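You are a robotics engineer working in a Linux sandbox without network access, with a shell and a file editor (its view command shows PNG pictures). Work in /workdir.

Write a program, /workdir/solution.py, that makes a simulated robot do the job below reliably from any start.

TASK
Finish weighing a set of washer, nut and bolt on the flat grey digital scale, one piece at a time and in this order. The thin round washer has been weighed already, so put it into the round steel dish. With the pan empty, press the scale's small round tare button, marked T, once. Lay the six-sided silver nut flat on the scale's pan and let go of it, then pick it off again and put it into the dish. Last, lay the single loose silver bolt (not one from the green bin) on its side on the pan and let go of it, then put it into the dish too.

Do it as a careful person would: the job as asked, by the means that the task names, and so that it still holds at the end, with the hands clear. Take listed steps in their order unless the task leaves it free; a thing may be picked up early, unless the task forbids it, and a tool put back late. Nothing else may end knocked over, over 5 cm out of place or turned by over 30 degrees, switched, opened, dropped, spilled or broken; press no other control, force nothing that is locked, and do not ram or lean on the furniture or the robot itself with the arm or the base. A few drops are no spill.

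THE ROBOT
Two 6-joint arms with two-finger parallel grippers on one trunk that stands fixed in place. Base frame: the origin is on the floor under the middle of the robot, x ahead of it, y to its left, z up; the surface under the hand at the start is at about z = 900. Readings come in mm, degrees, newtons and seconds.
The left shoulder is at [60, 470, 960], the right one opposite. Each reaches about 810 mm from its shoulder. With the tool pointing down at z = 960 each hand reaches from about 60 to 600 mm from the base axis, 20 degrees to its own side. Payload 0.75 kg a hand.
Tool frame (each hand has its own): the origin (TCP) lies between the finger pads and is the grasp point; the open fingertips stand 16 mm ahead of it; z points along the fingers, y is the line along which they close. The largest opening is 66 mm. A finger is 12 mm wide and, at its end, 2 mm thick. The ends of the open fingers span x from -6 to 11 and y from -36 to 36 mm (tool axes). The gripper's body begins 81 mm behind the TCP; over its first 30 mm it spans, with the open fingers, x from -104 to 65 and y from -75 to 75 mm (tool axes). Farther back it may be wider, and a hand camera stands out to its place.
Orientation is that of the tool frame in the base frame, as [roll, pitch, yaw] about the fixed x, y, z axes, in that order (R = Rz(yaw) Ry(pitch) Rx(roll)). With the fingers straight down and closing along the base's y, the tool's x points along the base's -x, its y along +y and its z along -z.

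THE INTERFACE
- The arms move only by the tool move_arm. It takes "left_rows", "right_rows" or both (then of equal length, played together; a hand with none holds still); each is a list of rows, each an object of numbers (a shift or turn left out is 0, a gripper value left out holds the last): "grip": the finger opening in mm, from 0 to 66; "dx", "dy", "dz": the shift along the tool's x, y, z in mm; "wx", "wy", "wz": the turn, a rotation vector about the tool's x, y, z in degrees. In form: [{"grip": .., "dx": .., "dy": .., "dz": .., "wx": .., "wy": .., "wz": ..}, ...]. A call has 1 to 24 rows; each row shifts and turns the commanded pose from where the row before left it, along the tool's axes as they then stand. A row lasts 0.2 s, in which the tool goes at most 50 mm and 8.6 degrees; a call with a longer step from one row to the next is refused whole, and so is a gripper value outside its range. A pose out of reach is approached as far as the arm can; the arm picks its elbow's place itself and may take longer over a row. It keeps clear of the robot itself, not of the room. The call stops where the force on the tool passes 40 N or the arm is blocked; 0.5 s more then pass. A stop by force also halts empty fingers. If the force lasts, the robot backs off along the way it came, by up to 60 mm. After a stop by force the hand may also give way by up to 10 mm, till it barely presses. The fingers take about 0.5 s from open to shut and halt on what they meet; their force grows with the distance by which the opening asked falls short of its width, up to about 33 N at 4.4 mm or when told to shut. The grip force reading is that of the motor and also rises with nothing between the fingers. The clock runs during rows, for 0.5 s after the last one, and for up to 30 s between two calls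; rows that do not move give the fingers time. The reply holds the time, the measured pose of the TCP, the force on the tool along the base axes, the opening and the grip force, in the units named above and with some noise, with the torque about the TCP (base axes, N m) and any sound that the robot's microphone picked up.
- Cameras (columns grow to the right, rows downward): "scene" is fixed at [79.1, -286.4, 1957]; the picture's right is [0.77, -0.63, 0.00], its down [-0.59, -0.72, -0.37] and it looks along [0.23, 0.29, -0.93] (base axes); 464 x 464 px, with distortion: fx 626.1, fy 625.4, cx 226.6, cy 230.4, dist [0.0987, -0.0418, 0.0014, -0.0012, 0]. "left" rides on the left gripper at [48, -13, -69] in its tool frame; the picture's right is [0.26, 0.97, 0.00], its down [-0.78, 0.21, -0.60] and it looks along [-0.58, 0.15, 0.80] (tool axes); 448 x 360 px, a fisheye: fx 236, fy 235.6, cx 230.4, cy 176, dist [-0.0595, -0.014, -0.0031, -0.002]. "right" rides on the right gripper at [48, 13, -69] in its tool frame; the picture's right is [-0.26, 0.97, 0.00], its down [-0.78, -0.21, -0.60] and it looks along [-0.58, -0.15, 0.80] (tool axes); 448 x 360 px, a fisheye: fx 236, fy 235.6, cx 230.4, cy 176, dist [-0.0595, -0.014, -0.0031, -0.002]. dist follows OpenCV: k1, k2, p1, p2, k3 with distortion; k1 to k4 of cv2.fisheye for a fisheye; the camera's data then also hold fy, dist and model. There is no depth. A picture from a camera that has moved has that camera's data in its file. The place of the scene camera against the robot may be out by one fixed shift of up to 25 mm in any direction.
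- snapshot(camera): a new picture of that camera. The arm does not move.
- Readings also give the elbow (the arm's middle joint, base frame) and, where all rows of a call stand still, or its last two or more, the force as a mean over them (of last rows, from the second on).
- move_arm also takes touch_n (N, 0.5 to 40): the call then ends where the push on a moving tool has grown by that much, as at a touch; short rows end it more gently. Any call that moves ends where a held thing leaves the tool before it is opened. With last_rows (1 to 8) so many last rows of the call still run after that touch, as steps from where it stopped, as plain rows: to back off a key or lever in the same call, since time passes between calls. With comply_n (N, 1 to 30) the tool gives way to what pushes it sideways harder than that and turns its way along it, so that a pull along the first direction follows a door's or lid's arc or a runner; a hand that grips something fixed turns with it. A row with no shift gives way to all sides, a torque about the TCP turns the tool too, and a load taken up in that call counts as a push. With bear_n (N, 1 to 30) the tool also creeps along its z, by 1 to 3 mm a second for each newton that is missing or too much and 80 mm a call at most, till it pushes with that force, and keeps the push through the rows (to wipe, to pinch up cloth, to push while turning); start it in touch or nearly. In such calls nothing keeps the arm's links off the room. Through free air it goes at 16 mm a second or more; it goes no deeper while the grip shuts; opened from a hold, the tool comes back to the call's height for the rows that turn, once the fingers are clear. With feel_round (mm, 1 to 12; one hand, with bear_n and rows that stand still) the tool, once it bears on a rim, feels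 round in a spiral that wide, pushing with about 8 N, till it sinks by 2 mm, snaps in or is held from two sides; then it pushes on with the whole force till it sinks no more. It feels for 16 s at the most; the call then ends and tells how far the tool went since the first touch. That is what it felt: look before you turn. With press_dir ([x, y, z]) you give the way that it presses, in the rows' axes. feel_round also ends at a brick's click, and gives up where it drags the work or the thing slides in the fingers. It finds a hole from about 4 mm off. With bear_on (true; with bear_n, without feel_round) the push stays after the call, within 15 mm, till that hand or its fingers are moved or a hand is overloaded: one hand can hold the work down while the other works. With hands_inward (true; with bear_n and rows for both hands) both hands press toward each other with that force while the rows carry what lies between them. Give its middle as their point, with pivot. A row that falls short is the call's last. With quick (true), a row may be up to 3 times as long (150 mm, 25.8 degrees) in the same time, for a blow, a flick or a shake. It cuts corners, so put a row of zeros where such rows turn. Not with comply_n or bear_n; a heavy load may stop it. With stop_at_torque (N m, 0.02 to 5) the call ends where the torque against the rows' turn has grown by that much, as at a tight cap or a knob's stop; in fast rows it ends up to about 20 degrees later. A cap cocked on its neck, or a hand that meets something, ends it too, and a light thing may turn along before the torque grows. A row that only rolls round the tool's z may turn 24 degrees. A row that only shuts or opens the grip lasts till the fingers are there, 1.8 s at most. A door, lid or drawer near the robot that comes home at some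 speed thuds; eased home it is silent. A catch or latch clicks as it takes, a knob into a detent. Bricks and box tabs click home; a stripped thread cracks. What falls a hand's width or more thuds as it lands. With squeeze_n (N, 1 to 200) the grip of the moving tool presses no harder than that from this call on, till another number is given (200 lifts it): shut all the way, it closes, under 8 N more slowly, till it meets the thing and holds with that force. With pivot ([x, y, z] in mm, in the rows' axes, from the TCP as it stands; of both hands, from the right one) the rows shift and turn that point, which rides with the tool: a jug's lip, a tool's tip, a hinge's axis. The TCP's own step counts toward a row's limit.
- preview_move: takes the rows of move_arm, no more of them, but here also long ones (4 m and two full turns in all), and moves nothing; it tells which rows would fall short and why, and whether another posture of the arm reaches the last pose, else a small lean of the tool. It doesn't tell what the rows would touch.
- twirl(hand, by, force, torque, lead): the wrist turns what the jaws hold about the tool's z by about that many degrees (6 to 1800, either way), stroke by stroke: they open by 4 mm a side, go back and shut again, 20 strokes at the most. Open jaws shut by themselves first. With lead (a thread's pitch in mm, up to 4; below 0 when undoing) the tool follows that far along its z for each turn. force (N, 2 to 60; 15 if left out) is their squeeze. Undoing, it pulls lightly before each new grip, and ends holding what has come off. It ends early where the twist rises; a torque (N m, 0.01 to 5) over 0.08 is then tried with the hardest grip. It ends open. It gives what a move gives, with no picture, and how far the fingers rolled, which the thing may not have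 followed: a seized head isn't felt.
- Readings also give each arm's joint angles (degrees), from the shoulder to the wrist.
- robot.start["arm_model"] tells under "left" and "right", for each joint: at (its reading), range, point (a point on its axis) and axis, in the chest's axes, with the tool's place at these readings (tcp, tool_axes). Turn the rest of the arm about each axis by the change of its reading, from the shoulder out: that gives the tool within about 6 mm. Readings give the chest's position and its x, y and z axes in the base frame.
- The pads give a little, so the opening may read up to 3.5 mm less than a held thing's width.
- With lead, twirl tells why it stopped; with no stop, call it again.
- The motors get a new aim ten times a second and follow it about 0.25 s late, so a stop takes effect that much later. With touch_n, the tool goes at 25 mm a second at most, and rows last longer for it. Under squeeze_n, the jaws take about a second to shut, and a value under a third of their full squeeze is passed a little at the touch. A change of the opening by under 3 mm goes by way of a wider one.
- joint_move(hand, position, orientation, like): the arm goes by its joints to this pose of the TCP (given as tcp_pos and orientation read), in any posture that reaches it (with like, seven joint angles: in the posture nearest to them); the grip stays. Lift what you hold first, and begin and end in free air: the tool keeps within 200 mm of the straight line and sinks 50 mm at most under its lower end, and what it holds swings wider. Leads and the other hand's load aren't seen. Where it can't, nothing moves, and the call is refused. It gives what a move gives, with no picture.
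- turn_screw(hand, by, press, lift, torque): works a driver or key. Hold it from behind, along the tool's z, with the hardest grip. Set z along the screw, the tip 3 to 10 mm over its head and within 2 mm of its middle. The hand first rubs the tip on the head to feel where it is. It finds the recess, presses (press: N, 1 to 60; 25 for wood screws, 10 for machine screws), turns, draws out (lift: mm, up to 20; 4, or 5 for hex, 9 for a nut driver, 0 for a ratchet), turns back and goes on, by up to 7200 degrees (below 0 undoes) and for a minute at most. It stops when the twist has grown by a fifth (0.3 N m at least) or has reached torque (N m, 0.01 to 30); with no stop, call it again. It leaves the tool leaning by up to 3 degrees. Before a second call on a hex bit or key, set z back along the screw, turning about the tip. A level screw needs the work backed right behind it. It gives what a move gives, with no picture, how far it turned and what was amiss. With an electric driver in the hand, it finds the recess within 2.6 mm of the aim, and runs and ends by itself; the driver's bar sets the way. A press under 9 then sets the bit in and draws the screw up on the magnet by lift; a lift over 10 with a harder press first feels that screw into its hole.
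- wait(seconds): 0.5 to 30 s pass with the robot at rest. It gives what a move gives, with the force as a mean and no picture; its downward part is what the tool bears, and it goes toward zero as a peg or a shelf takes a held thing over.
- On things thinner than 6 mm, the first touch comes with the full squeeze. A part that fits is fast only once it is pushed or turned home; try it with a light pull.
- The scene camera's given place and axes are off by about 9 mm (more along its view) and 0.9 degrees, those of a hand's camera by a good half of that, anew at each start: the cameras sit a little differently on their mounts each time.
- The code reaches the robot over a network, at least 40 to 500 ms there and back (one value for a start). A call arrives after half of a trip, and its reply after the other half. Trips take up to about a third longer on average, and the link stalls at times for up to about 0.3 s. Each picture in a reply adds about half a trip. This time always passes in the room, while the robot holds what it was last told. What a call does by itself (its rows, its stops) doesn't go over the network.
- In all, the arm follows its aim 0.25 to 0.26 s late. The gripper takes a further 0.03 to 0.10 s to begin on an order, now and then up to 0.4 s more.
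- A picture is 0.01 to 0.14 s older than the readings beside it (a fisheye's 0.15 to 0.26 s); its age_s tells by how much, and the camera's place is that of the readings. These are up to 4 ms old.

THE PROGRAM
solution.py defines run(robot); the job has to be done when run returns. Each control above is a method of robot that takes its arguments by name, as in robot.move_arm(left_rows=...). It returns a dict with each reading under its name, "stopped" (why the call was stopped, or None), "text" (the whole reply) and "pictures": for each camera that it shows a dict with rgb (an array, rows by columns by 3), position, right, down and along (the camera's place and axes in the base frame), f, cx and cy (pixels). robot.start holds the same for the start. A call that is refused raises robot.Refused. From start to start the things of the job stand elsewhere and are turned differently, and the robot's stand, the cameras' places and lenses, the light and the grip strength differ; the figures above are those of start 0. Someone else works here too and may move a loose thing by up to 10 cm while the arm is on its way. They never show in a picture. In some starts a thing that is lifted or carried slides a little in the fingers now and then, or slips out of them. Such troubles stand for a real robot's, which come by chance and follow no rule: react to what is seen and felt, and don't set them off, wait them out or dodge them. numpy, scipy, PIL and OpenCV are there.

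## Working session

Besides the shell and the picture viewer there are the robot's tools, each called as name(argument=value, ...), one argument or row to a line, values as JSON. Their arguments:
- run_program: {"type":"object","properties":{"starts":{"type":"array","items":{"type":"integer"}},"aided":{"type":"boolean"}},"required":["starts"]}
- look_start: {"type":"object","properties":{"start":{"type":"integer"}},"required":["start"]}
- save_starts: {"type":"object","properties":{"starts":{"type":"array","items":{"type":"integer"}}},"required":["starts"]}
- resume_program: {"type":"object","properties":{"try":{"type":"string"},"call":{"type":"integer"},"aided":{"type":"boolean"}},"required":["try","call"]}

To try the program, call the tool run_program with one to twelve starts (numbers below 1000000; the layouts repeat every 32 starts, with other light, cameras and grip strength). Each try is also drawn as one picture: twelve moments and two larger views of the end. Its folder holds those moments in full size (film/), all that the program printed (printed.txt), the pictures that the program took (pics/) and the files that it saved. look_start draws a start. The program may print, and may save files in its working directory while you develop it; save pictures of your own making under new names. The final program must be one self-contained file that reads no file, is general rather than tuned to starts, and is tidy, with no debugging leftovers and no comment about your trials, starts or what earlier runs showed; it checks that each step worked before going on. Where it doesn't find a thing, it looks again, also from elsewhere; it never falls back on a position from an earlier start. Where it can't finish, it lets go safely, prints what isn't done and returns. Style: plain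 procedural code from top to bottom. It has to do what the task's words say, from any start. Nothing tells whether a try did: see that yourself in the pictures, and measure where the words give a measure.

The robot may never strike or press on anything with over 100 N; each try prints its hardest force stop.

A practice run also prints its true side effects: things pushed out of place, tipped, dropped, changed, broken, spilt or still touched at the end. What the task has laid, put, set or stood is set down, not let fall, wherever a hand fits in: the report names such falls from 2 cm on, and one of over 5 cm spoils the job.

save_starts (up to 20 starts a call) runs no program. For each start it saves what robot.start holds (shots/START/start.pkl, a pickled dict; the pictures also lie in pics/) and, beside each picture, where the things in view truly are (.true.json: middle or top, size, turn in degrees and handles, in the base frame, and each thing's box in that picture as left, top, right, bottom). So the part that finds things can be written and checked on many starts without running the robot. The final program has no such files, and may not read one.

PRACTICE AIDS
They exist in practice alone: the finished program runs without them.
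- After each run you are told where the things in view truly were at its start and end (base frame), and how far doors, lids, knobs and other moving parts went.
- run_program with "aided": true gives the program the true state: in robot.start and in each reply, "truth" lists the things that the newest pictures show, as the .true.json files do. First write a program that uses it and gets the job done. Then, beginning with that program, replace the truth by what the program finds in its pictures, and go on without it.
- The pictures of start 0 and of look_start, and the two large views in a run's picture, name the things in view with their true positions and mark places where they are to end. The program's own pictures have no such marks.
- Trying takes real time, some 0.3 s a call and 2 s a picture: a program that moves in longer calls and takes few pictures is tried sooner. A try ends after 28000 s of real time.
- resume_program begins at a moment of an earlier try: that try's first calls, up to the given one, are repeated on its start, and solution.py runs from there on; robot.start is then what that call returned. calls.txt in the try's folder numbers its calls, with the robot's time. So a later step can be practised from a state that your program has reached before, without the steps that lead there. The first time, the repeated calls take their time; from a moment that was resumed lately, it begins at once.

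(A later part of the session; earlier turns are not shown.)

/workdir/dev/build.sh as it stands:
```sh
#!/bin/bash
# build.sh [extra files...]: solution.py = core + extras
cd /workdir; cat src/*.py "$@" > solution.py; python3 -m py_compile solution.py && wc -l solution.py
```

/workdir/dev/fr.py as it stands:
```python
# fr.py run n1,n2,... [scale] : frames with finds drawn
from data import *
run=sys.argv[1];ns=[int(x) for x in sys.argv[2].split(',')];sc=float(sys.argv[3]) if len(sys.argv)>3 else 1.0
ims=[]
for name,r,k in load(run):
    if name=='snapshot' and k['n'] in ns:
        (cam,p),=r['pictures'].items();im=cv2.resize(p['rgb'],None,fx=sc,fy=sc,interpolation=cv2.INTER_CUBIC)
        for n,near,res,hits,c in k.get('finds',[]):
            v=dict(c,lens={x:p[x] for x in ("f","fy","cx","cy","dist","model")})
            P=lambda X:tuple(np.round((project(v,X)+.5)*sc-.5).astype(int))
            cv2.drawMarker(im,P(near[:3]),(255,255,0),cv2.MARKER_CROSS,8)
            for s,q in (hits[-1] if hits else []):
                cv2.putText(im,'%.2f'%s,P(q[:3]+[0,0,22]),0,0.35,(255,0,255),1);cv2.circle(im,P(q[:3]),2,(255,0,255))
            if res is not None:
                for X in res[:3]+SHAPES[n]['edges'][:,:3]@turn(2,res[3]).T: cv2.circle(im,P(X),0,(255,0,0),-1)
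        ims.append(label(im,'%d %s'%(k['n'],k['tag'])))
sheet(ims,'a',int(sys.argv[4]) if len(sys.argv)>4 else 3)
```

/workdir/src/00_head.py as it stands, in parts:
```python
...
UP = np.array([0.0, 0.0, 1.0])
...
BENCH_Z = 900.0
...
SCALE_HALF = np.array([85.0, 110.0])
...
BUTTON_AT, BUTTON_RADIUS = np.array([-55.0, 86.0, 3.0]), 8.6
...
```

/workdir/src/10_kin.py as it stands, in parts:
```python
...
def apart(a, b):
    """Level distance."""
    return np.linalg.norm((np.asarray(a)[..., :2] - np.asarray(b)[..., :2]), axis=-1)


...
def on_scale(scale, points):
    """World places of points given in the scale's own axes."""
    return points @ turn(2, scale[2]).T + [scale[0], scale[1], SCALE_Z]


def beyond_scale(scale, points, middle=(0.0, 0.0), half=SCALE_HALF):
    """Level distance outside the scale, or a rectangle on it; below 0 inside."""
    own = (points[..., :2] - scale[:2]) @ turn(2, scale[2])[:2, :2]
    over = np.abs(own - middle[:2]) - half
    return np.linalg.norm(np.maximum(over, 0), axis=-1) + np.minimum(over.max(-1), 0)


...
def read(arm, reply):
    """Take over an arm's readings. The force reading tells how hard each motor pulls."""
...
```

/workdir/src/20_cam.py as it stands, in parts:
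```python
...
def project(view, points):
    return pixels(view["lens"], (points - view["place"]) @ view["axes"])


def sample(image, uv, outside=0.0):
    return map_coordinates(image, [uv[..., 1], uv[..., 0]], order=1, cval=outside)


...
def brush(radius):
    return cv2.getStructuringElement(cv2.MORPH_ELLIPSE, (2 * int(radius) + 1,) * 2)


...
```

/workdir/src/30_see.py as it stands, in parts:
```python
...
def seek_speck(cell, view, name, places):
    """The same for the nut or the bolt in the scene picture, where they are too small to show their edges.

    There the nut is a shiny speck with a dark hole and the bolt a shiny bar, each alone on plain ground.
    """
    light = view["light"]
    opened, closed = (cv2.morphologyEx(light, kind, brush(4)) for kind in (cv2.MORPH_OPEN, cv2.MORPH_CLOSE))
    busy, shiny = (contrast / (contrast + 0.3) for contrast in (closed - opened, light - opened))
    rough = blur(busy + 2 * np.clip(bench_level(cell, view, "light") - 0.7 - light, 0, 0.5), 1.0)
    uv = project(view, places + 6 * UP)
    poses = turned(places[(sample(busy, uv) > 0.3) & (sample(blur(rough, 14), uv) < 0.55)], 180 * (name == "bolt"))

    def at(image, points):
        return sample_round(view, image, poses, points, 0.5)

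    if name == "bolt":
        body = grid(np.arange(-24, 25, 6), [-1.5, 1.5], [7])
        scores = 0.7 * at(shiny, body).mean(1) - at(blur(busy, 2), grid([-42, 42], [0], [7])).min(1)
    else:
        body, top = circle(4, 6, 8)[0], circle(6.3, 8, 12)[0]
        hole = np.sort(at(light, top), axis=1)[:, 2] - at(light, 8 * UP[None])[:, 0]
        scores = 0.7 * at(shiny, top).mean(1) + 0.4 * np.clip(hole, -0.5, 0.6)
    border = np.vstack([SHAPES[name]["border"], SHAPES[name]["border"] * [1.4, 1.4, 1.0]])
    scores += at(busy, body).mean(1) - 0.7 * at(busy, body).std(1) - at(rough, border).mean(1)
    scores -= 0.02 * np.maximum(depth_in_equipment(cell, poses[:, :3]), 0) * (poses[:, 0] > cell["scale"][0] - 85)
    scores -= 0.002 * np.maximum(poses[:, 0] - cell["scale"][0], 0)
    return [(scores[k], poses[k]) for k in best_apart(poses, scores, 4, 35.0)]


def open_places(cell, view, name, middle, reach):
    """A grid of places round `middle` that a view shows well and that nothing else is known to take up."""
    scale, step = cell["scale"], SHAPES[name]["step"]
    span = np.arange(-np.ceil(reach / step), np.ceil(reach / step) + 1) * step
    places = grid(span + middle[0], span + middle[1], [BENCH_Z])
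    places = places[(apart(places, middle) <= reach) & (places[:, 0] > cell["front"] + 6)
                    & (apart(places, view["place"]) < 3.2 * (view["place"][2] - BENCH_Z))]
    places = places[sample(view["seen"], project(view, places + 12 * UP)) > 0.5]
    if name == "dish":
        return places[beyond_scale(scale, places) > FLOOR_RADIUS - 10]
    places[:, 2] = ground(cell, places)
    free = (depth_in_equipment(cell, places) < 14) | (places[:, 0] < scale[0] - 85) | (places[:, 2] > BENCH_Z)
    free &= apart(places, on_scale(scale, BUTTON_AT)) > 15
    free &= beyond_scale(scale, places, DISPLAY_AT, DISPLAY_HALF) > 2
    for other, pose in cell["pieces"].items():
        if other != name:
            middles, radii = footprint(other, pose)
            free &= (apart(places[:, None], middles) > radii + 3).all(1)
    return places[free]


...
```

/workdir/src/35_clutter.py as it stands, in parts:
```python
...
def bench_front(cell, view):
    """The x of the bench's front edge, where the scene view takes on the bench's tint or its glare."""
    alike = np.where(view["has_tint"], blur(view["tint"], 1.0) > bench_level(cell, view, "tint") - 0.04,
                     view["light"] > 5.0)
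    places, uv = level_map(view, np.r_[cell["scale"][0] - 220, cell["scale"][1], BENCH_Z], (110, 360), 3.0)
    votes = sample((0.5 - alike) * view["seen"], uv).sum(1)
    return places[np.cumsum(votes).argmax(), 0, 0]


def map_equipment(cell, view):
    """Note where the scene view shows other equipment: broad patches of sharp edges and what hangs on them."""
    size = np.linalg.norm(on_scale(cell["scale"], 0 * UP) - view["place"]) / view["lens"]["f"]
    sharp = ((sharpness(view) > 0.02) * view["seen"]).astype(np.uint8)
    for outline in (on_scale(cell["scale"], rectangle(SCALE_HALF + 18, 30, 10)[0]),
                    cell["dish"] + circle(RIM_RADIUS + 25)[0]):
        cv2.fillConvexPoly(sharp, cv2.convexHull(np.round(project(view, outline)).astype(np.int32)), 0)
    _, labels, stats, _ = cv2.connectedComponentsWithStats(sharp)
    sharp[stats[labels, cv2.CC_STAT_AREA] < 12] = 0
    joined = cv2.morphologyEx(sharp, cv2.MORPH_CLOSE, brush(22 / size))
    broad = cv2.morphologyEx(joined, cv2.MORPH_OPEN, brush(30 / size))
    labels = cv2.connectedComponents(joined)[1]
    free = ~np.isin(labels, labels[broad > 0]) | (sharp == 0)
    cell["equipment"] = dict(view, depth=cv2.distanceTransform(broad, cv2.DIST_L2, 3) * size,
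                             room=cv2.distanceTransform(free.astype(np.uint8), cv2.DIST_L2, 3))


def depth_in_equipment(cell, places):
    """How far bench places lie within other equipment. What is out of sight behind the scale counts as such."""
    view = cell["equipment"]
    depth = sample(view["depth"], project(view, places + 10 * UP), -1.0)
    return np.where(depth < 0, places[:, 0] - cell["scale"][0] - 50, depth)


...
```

View /workdir/tmp/a.png

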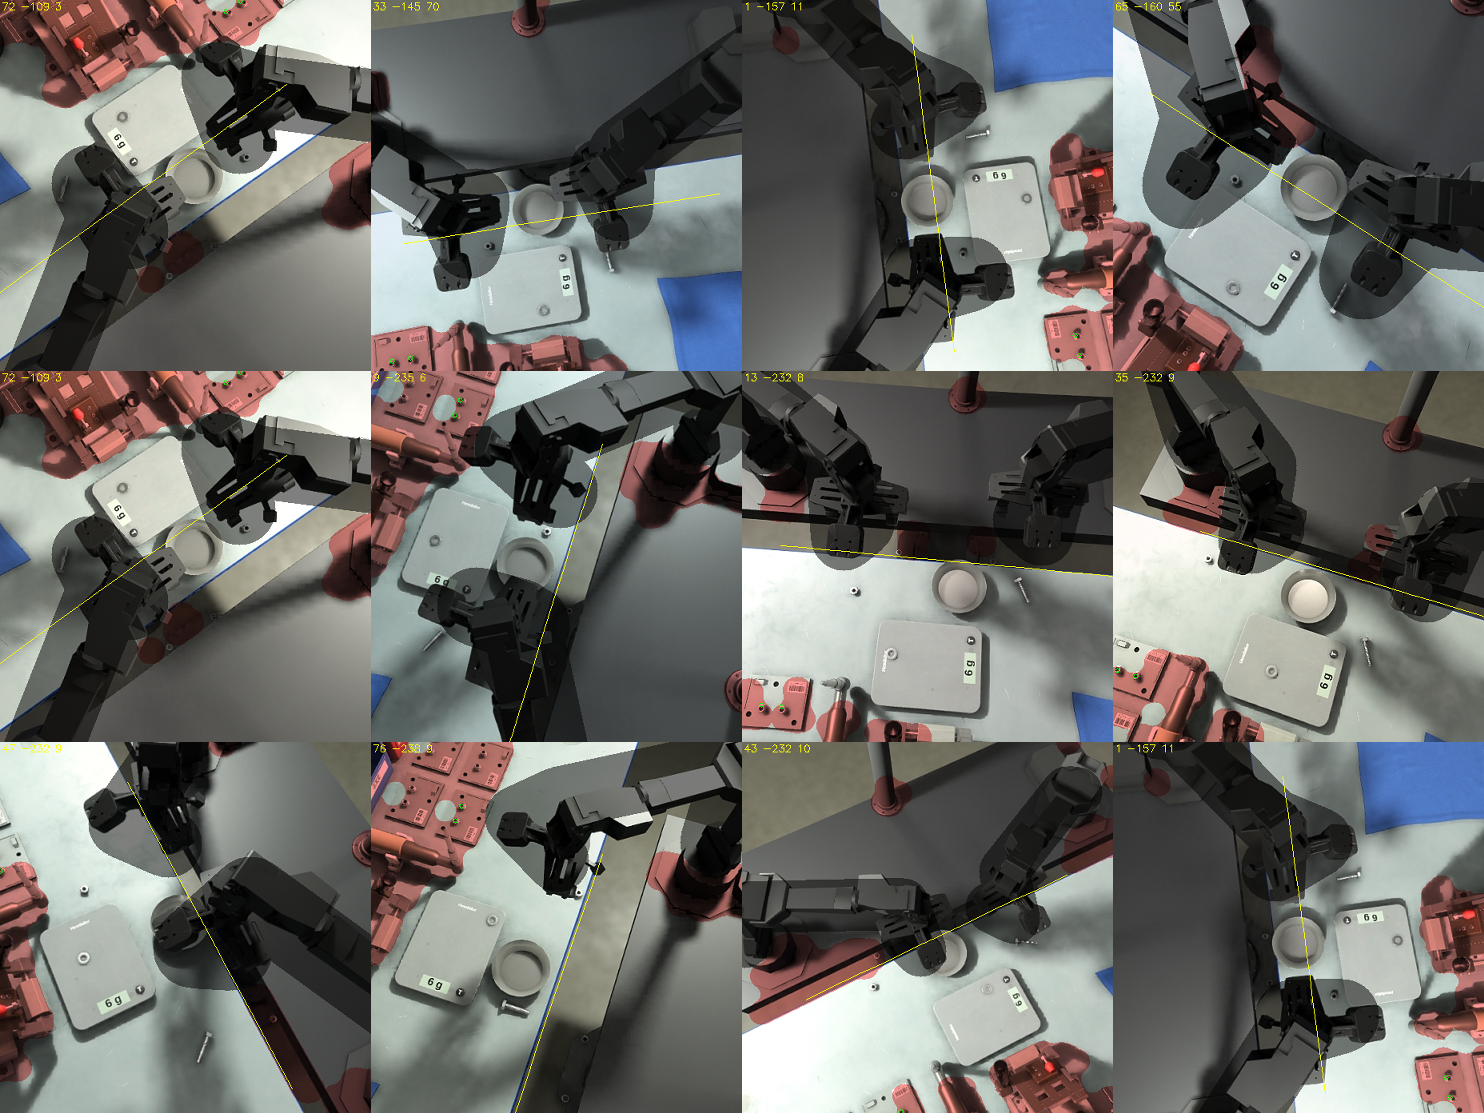

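```bash
cd /workdir; cat > dev/sub.py <<'EOF'
def sub(p,*pairs):
    p='/workdir/src/'+p; s=open(p).read()
    for a,b in pairs:
        assert s.count(a)>=1,(p,a); s=s.replace(a,b)
    open(p,'w').write(s)
EOF
cd dev; python3 - <<'EOF'
from sub import sub
sub('35_clutter.py',('(0.5 - alike)','(0.25 - alike)'),
('''    joined = cv2.morphologyEx(sharp, cv2.MORPH_CLOSE, brush(22 / size))
''','''    joined = cv2.morphologyEx(sharp, cv2.MORPH_CLOSE, brush(26 / size))
'''),
('''    """How far bench places lie within other equipment. What is out of sight behind the scale counts as such."""
    view = cell["equipment"]
    depth = sample(view["depth"], project(view, places + 10 * UP), -1.0)
    return np.where(depth < 0, places[:, 0] - cell["scale"][0] - 50, depth)
''','''    """How far places lie within the other equipment, which stands beside the scale and all behind it."""
    view, ahead = cell["equipment"], places[:, 0] - cell["scale"][0]
    depth = np.maximum(sample(view["depth"], project(view, places + 10 * UP)), ahead - SCALE_HALF[0] + 14)
    return depth * (ahead > -SCALE_HALF[0] / 2) * (beyond_scale(cell["scale"], places) > 0)
'''))
sub('30_see.py',('''    scores -= 0.02 * np.maximum(depth_in_equipment(cell, poses[:, :3]), 0) * (poses[:, 0] > cell["scale"][0] - 85)
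    scores -= 0.002 * np.maximum(poses[:, 0] - cell["scale"][0], 0)
''','''    scores -= 0.015 * depth_in_equipment(cell, poses[:, :3]) + 0.002 * np.maximum(poses[:, 0] - cell["scale"][0], 0)
    scores -= 0.25 * (np.abs(beyond_scale(cell["scale"], poses)) < 12) + 0.25 * (poses[:, 0] < cell["front"] + 18)
'''),('''    free = (depth_in_equipment(cell, places) < 14) | (places[:, 0] < scale[0] - 85) | (places[:, 2] > BENCH_Z)
    free &= apart(places, on_scale(scale, BUTTON_AT)) > 15
''','''    free = (depth_in_equipment(cell, places) < 14) & (apart(places, on_scale(scale, BUTTON_AT)) > 15)
'''),('(places[:, 0] > cell["front"] + 6)','(places[:, 0] > cell["front"])'))
EOF
python3 t21.py; grep -v look ../runs/011_start2/notes.txt | cut -c1-170 | sed -n '1,6p;24,60p'; python3 fr.py 011_start2 79,81,83,87,89,91,100,102,104
```

```text
front [-328. -241. -241. -235. -232. -184. -184.] screw depth [34. 34. 34. 34. 34. 34. 34. 34. 34. 34.]
bolt 55 margin [0.05 0.11 0.12 0.13 0.15 0.16 0.16 0.2  0.2  0.2 ] true [0.45 0.45 0.46 0.52 0.54 0.55] false [0.77 0.57 0.55 0.48 0.45 0.45 0.44 0.42] depth [0. 0. 0.]
nut 40 margin [-0.08  0.25  0.26  0.28  0.28  0.3   0.31  0.32  0.35  0.36] true [0.72 0.87 0.91 0.91 0.91 0.93] false [0.81 0.8  0.8  0.73 0.72 0.71 0.71 0.7 ] depth [0. 0. 0.]
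   9.8 locate_scale [499.0, -18.5, 0.1]
   9.8 sight_from_afar dish [(0.59, [323.0, 31.0, 900.0, 0.0]), (0.26, [337.0, 62.0, 900.0, 0.0])]
   9.8 sight_from_afar washer [(0.45, [481.0, 17.0, 918.0, 0.0]), (0.09, [510.0, -115.0, 918.0, 0.0])]
   9.8 sight_from_afar bolt [(0.73, [464.0, 208.0, 900.0, 90.0]), (0.41, [443.0, 82.0, 918.0, 90.0])]
   9.8 sight_from_afar nut [(1.35, [307.0, -159.0, 900.0, 0.0]), (0.51, [384.0, 33.0, 900.0, 0.0])]
   9.8 plan_transfer washer dish right [480.6, 16.6, 918.0, 45.0, 30.0] 40
 110.2 find nut #51 in move_piece nut pan d 3.7 [[0.54]]
 110.2 move_piece nut pan done
 110.2 plan_transfer nut dish right [480.3, -37.9, 918.0, 43.5, 20.0] 34
 112.8 find nut #53 in home_in nut d 0.9 [[0.55]]
 117.3 find nut #56 in home_in nut d 0.5 [[0.57]]
 124.3 pick_up nut held 15.4
 128.7 find dish #61 in approach_dish d 0.9 [[0.74]]
 140.5 find dish #68 in move_piece nut dish d 0.8 [[0.87]]
 140.5 find nut #68 in move_piece nut dish d 1.9 [[0.31], [0.31, 0.1]]
 140.5 move_piece nut dish done
 140.5 plan_transfer bolt pan left [464.1, 208.5, 900.0, 270.0, 20.0] 28
 163.2 calibrate left [0.2, 0.2, 0.0, 0.2, 0.8, 1.0, 19.6, -20.5, 2.0] 4
 171.7 find bolt #79 in home_in bolt NONE [[0.0], [0.13, 0.12]]
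 178.5 find bolt #81 in search bolt NONE [[-0.0], [0.33, 0.2]]
 184.1 find bolt #83 in search bolt NONE [[0.0], [0.27, 0.21]]
 190.2 sight_from_afar bolt [(0.72, [429.0, 293.0, 900.0, 90.0]), (0.55, [345.0, 69.0, 904.0, 45.0])]
 195.7 find bolt #87 in search bolt d 7.5 [[0.44]]
 195.7 search bolt [426.4, 286.0, 900.0, 83.7]
 195.7 pick_up bolt again
 195.7 plan_transfer bolt pan left [426.4, 286.0, 900.0, 83.7, 25.0] 28
 204.8 find bolt #90 in home_in bolt d 2.1 [[0.31], [0.31, 0.25]]
 209.0 find bolt #92 in home_in bolt d 1.8 [[0.49]]
 216.2 pick_up bolt held 8.6
 220.3 STOPPED 96 stopped in row 17 (left hand): the held thing left the tool; the commanded pose is now the measured one
 222.1 SLIP approach_pan the bolt slipped from the fingers
 228.8 find bolt #101 in move_piece bolt pan d 9.8 [[0.29], [0.34, 0.25]]
 228.8 plan_transfer bolt pan left [348.5, 149.3, 900.0, 19.2, 25.0] 28
 232.9 find bolt #103 in home_in bolt d 1.0 [[0.27], [0.36, 0.35]]
 238.7 find bolt #105 in home_in bolt d 1.4 [[0.41], [0.41, 0.27]]
 246.8 pick_up bolt held 8.4
 265.4 find bolt #117 in move_piece bolt pan d 2.0 [[0.41], [0.41, 0.2]]
 265.4 move_piece bolt pan done
 265.4 plan_transfer bolt dish left [479.8, -19.6, 918.0, 315.0, 25.0] 28
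 268.8 find bolt #119 in home_in bolt d 0.0 [[0.42]]
 272.0 find bolt #121 in home_in bolt d 1.3 [[0.45]]
 279.0 pick_up bolt held 8.5
 283.3 find dish #126 in approach_dish d 0.7 [[0.63]]
```

View /workdir/tmp/a.png

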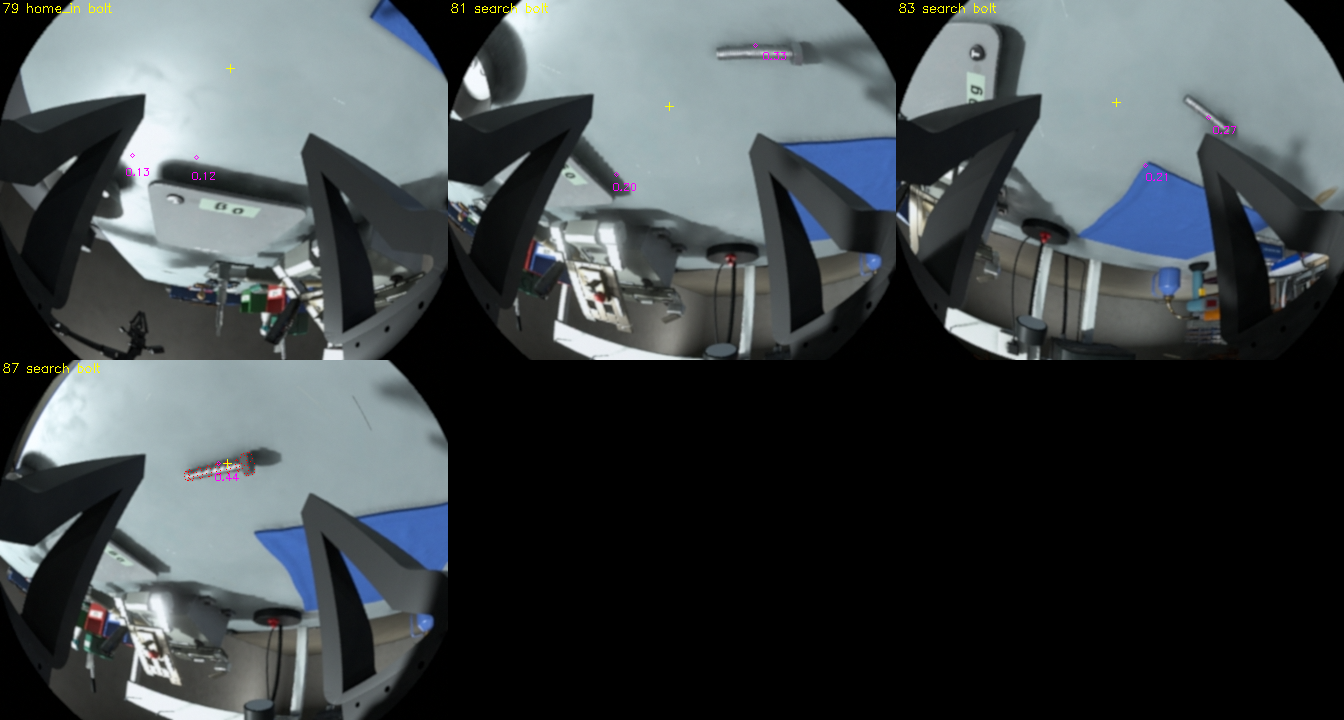

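```bash
cd /workdir/dev; python3 fr.py 011_start2 90,101,103,105 1.5 2
```

```text
(no output)
```

View /workdir/tmp/a.png

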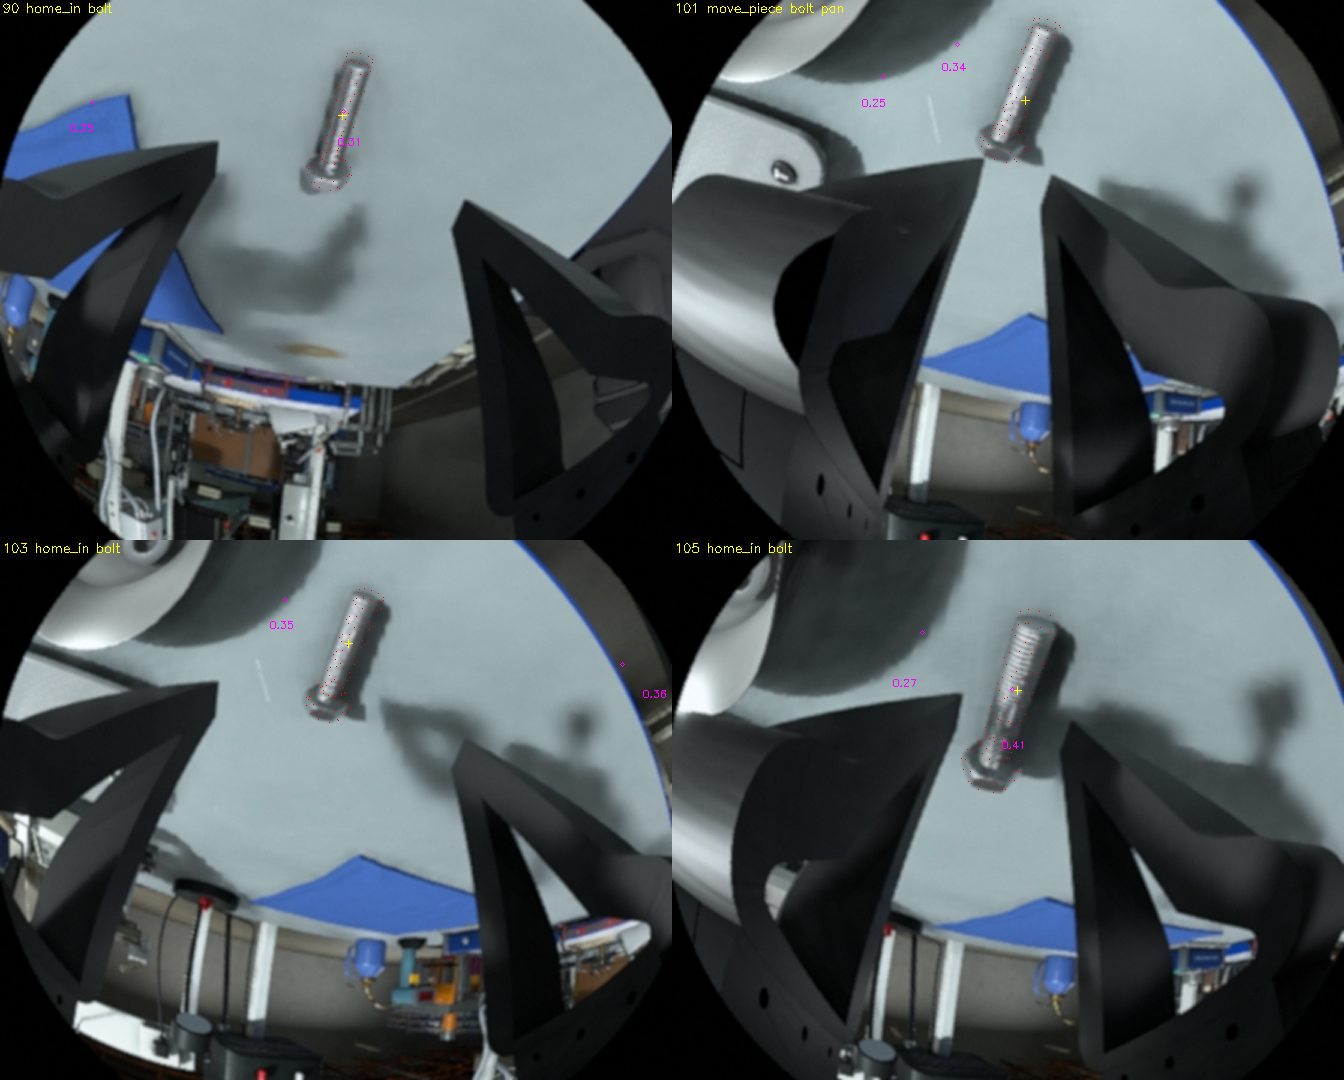

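```bash
cd /workdir; dev/build.sh dev/wrap.py
```

```text
1477 solution.py
```

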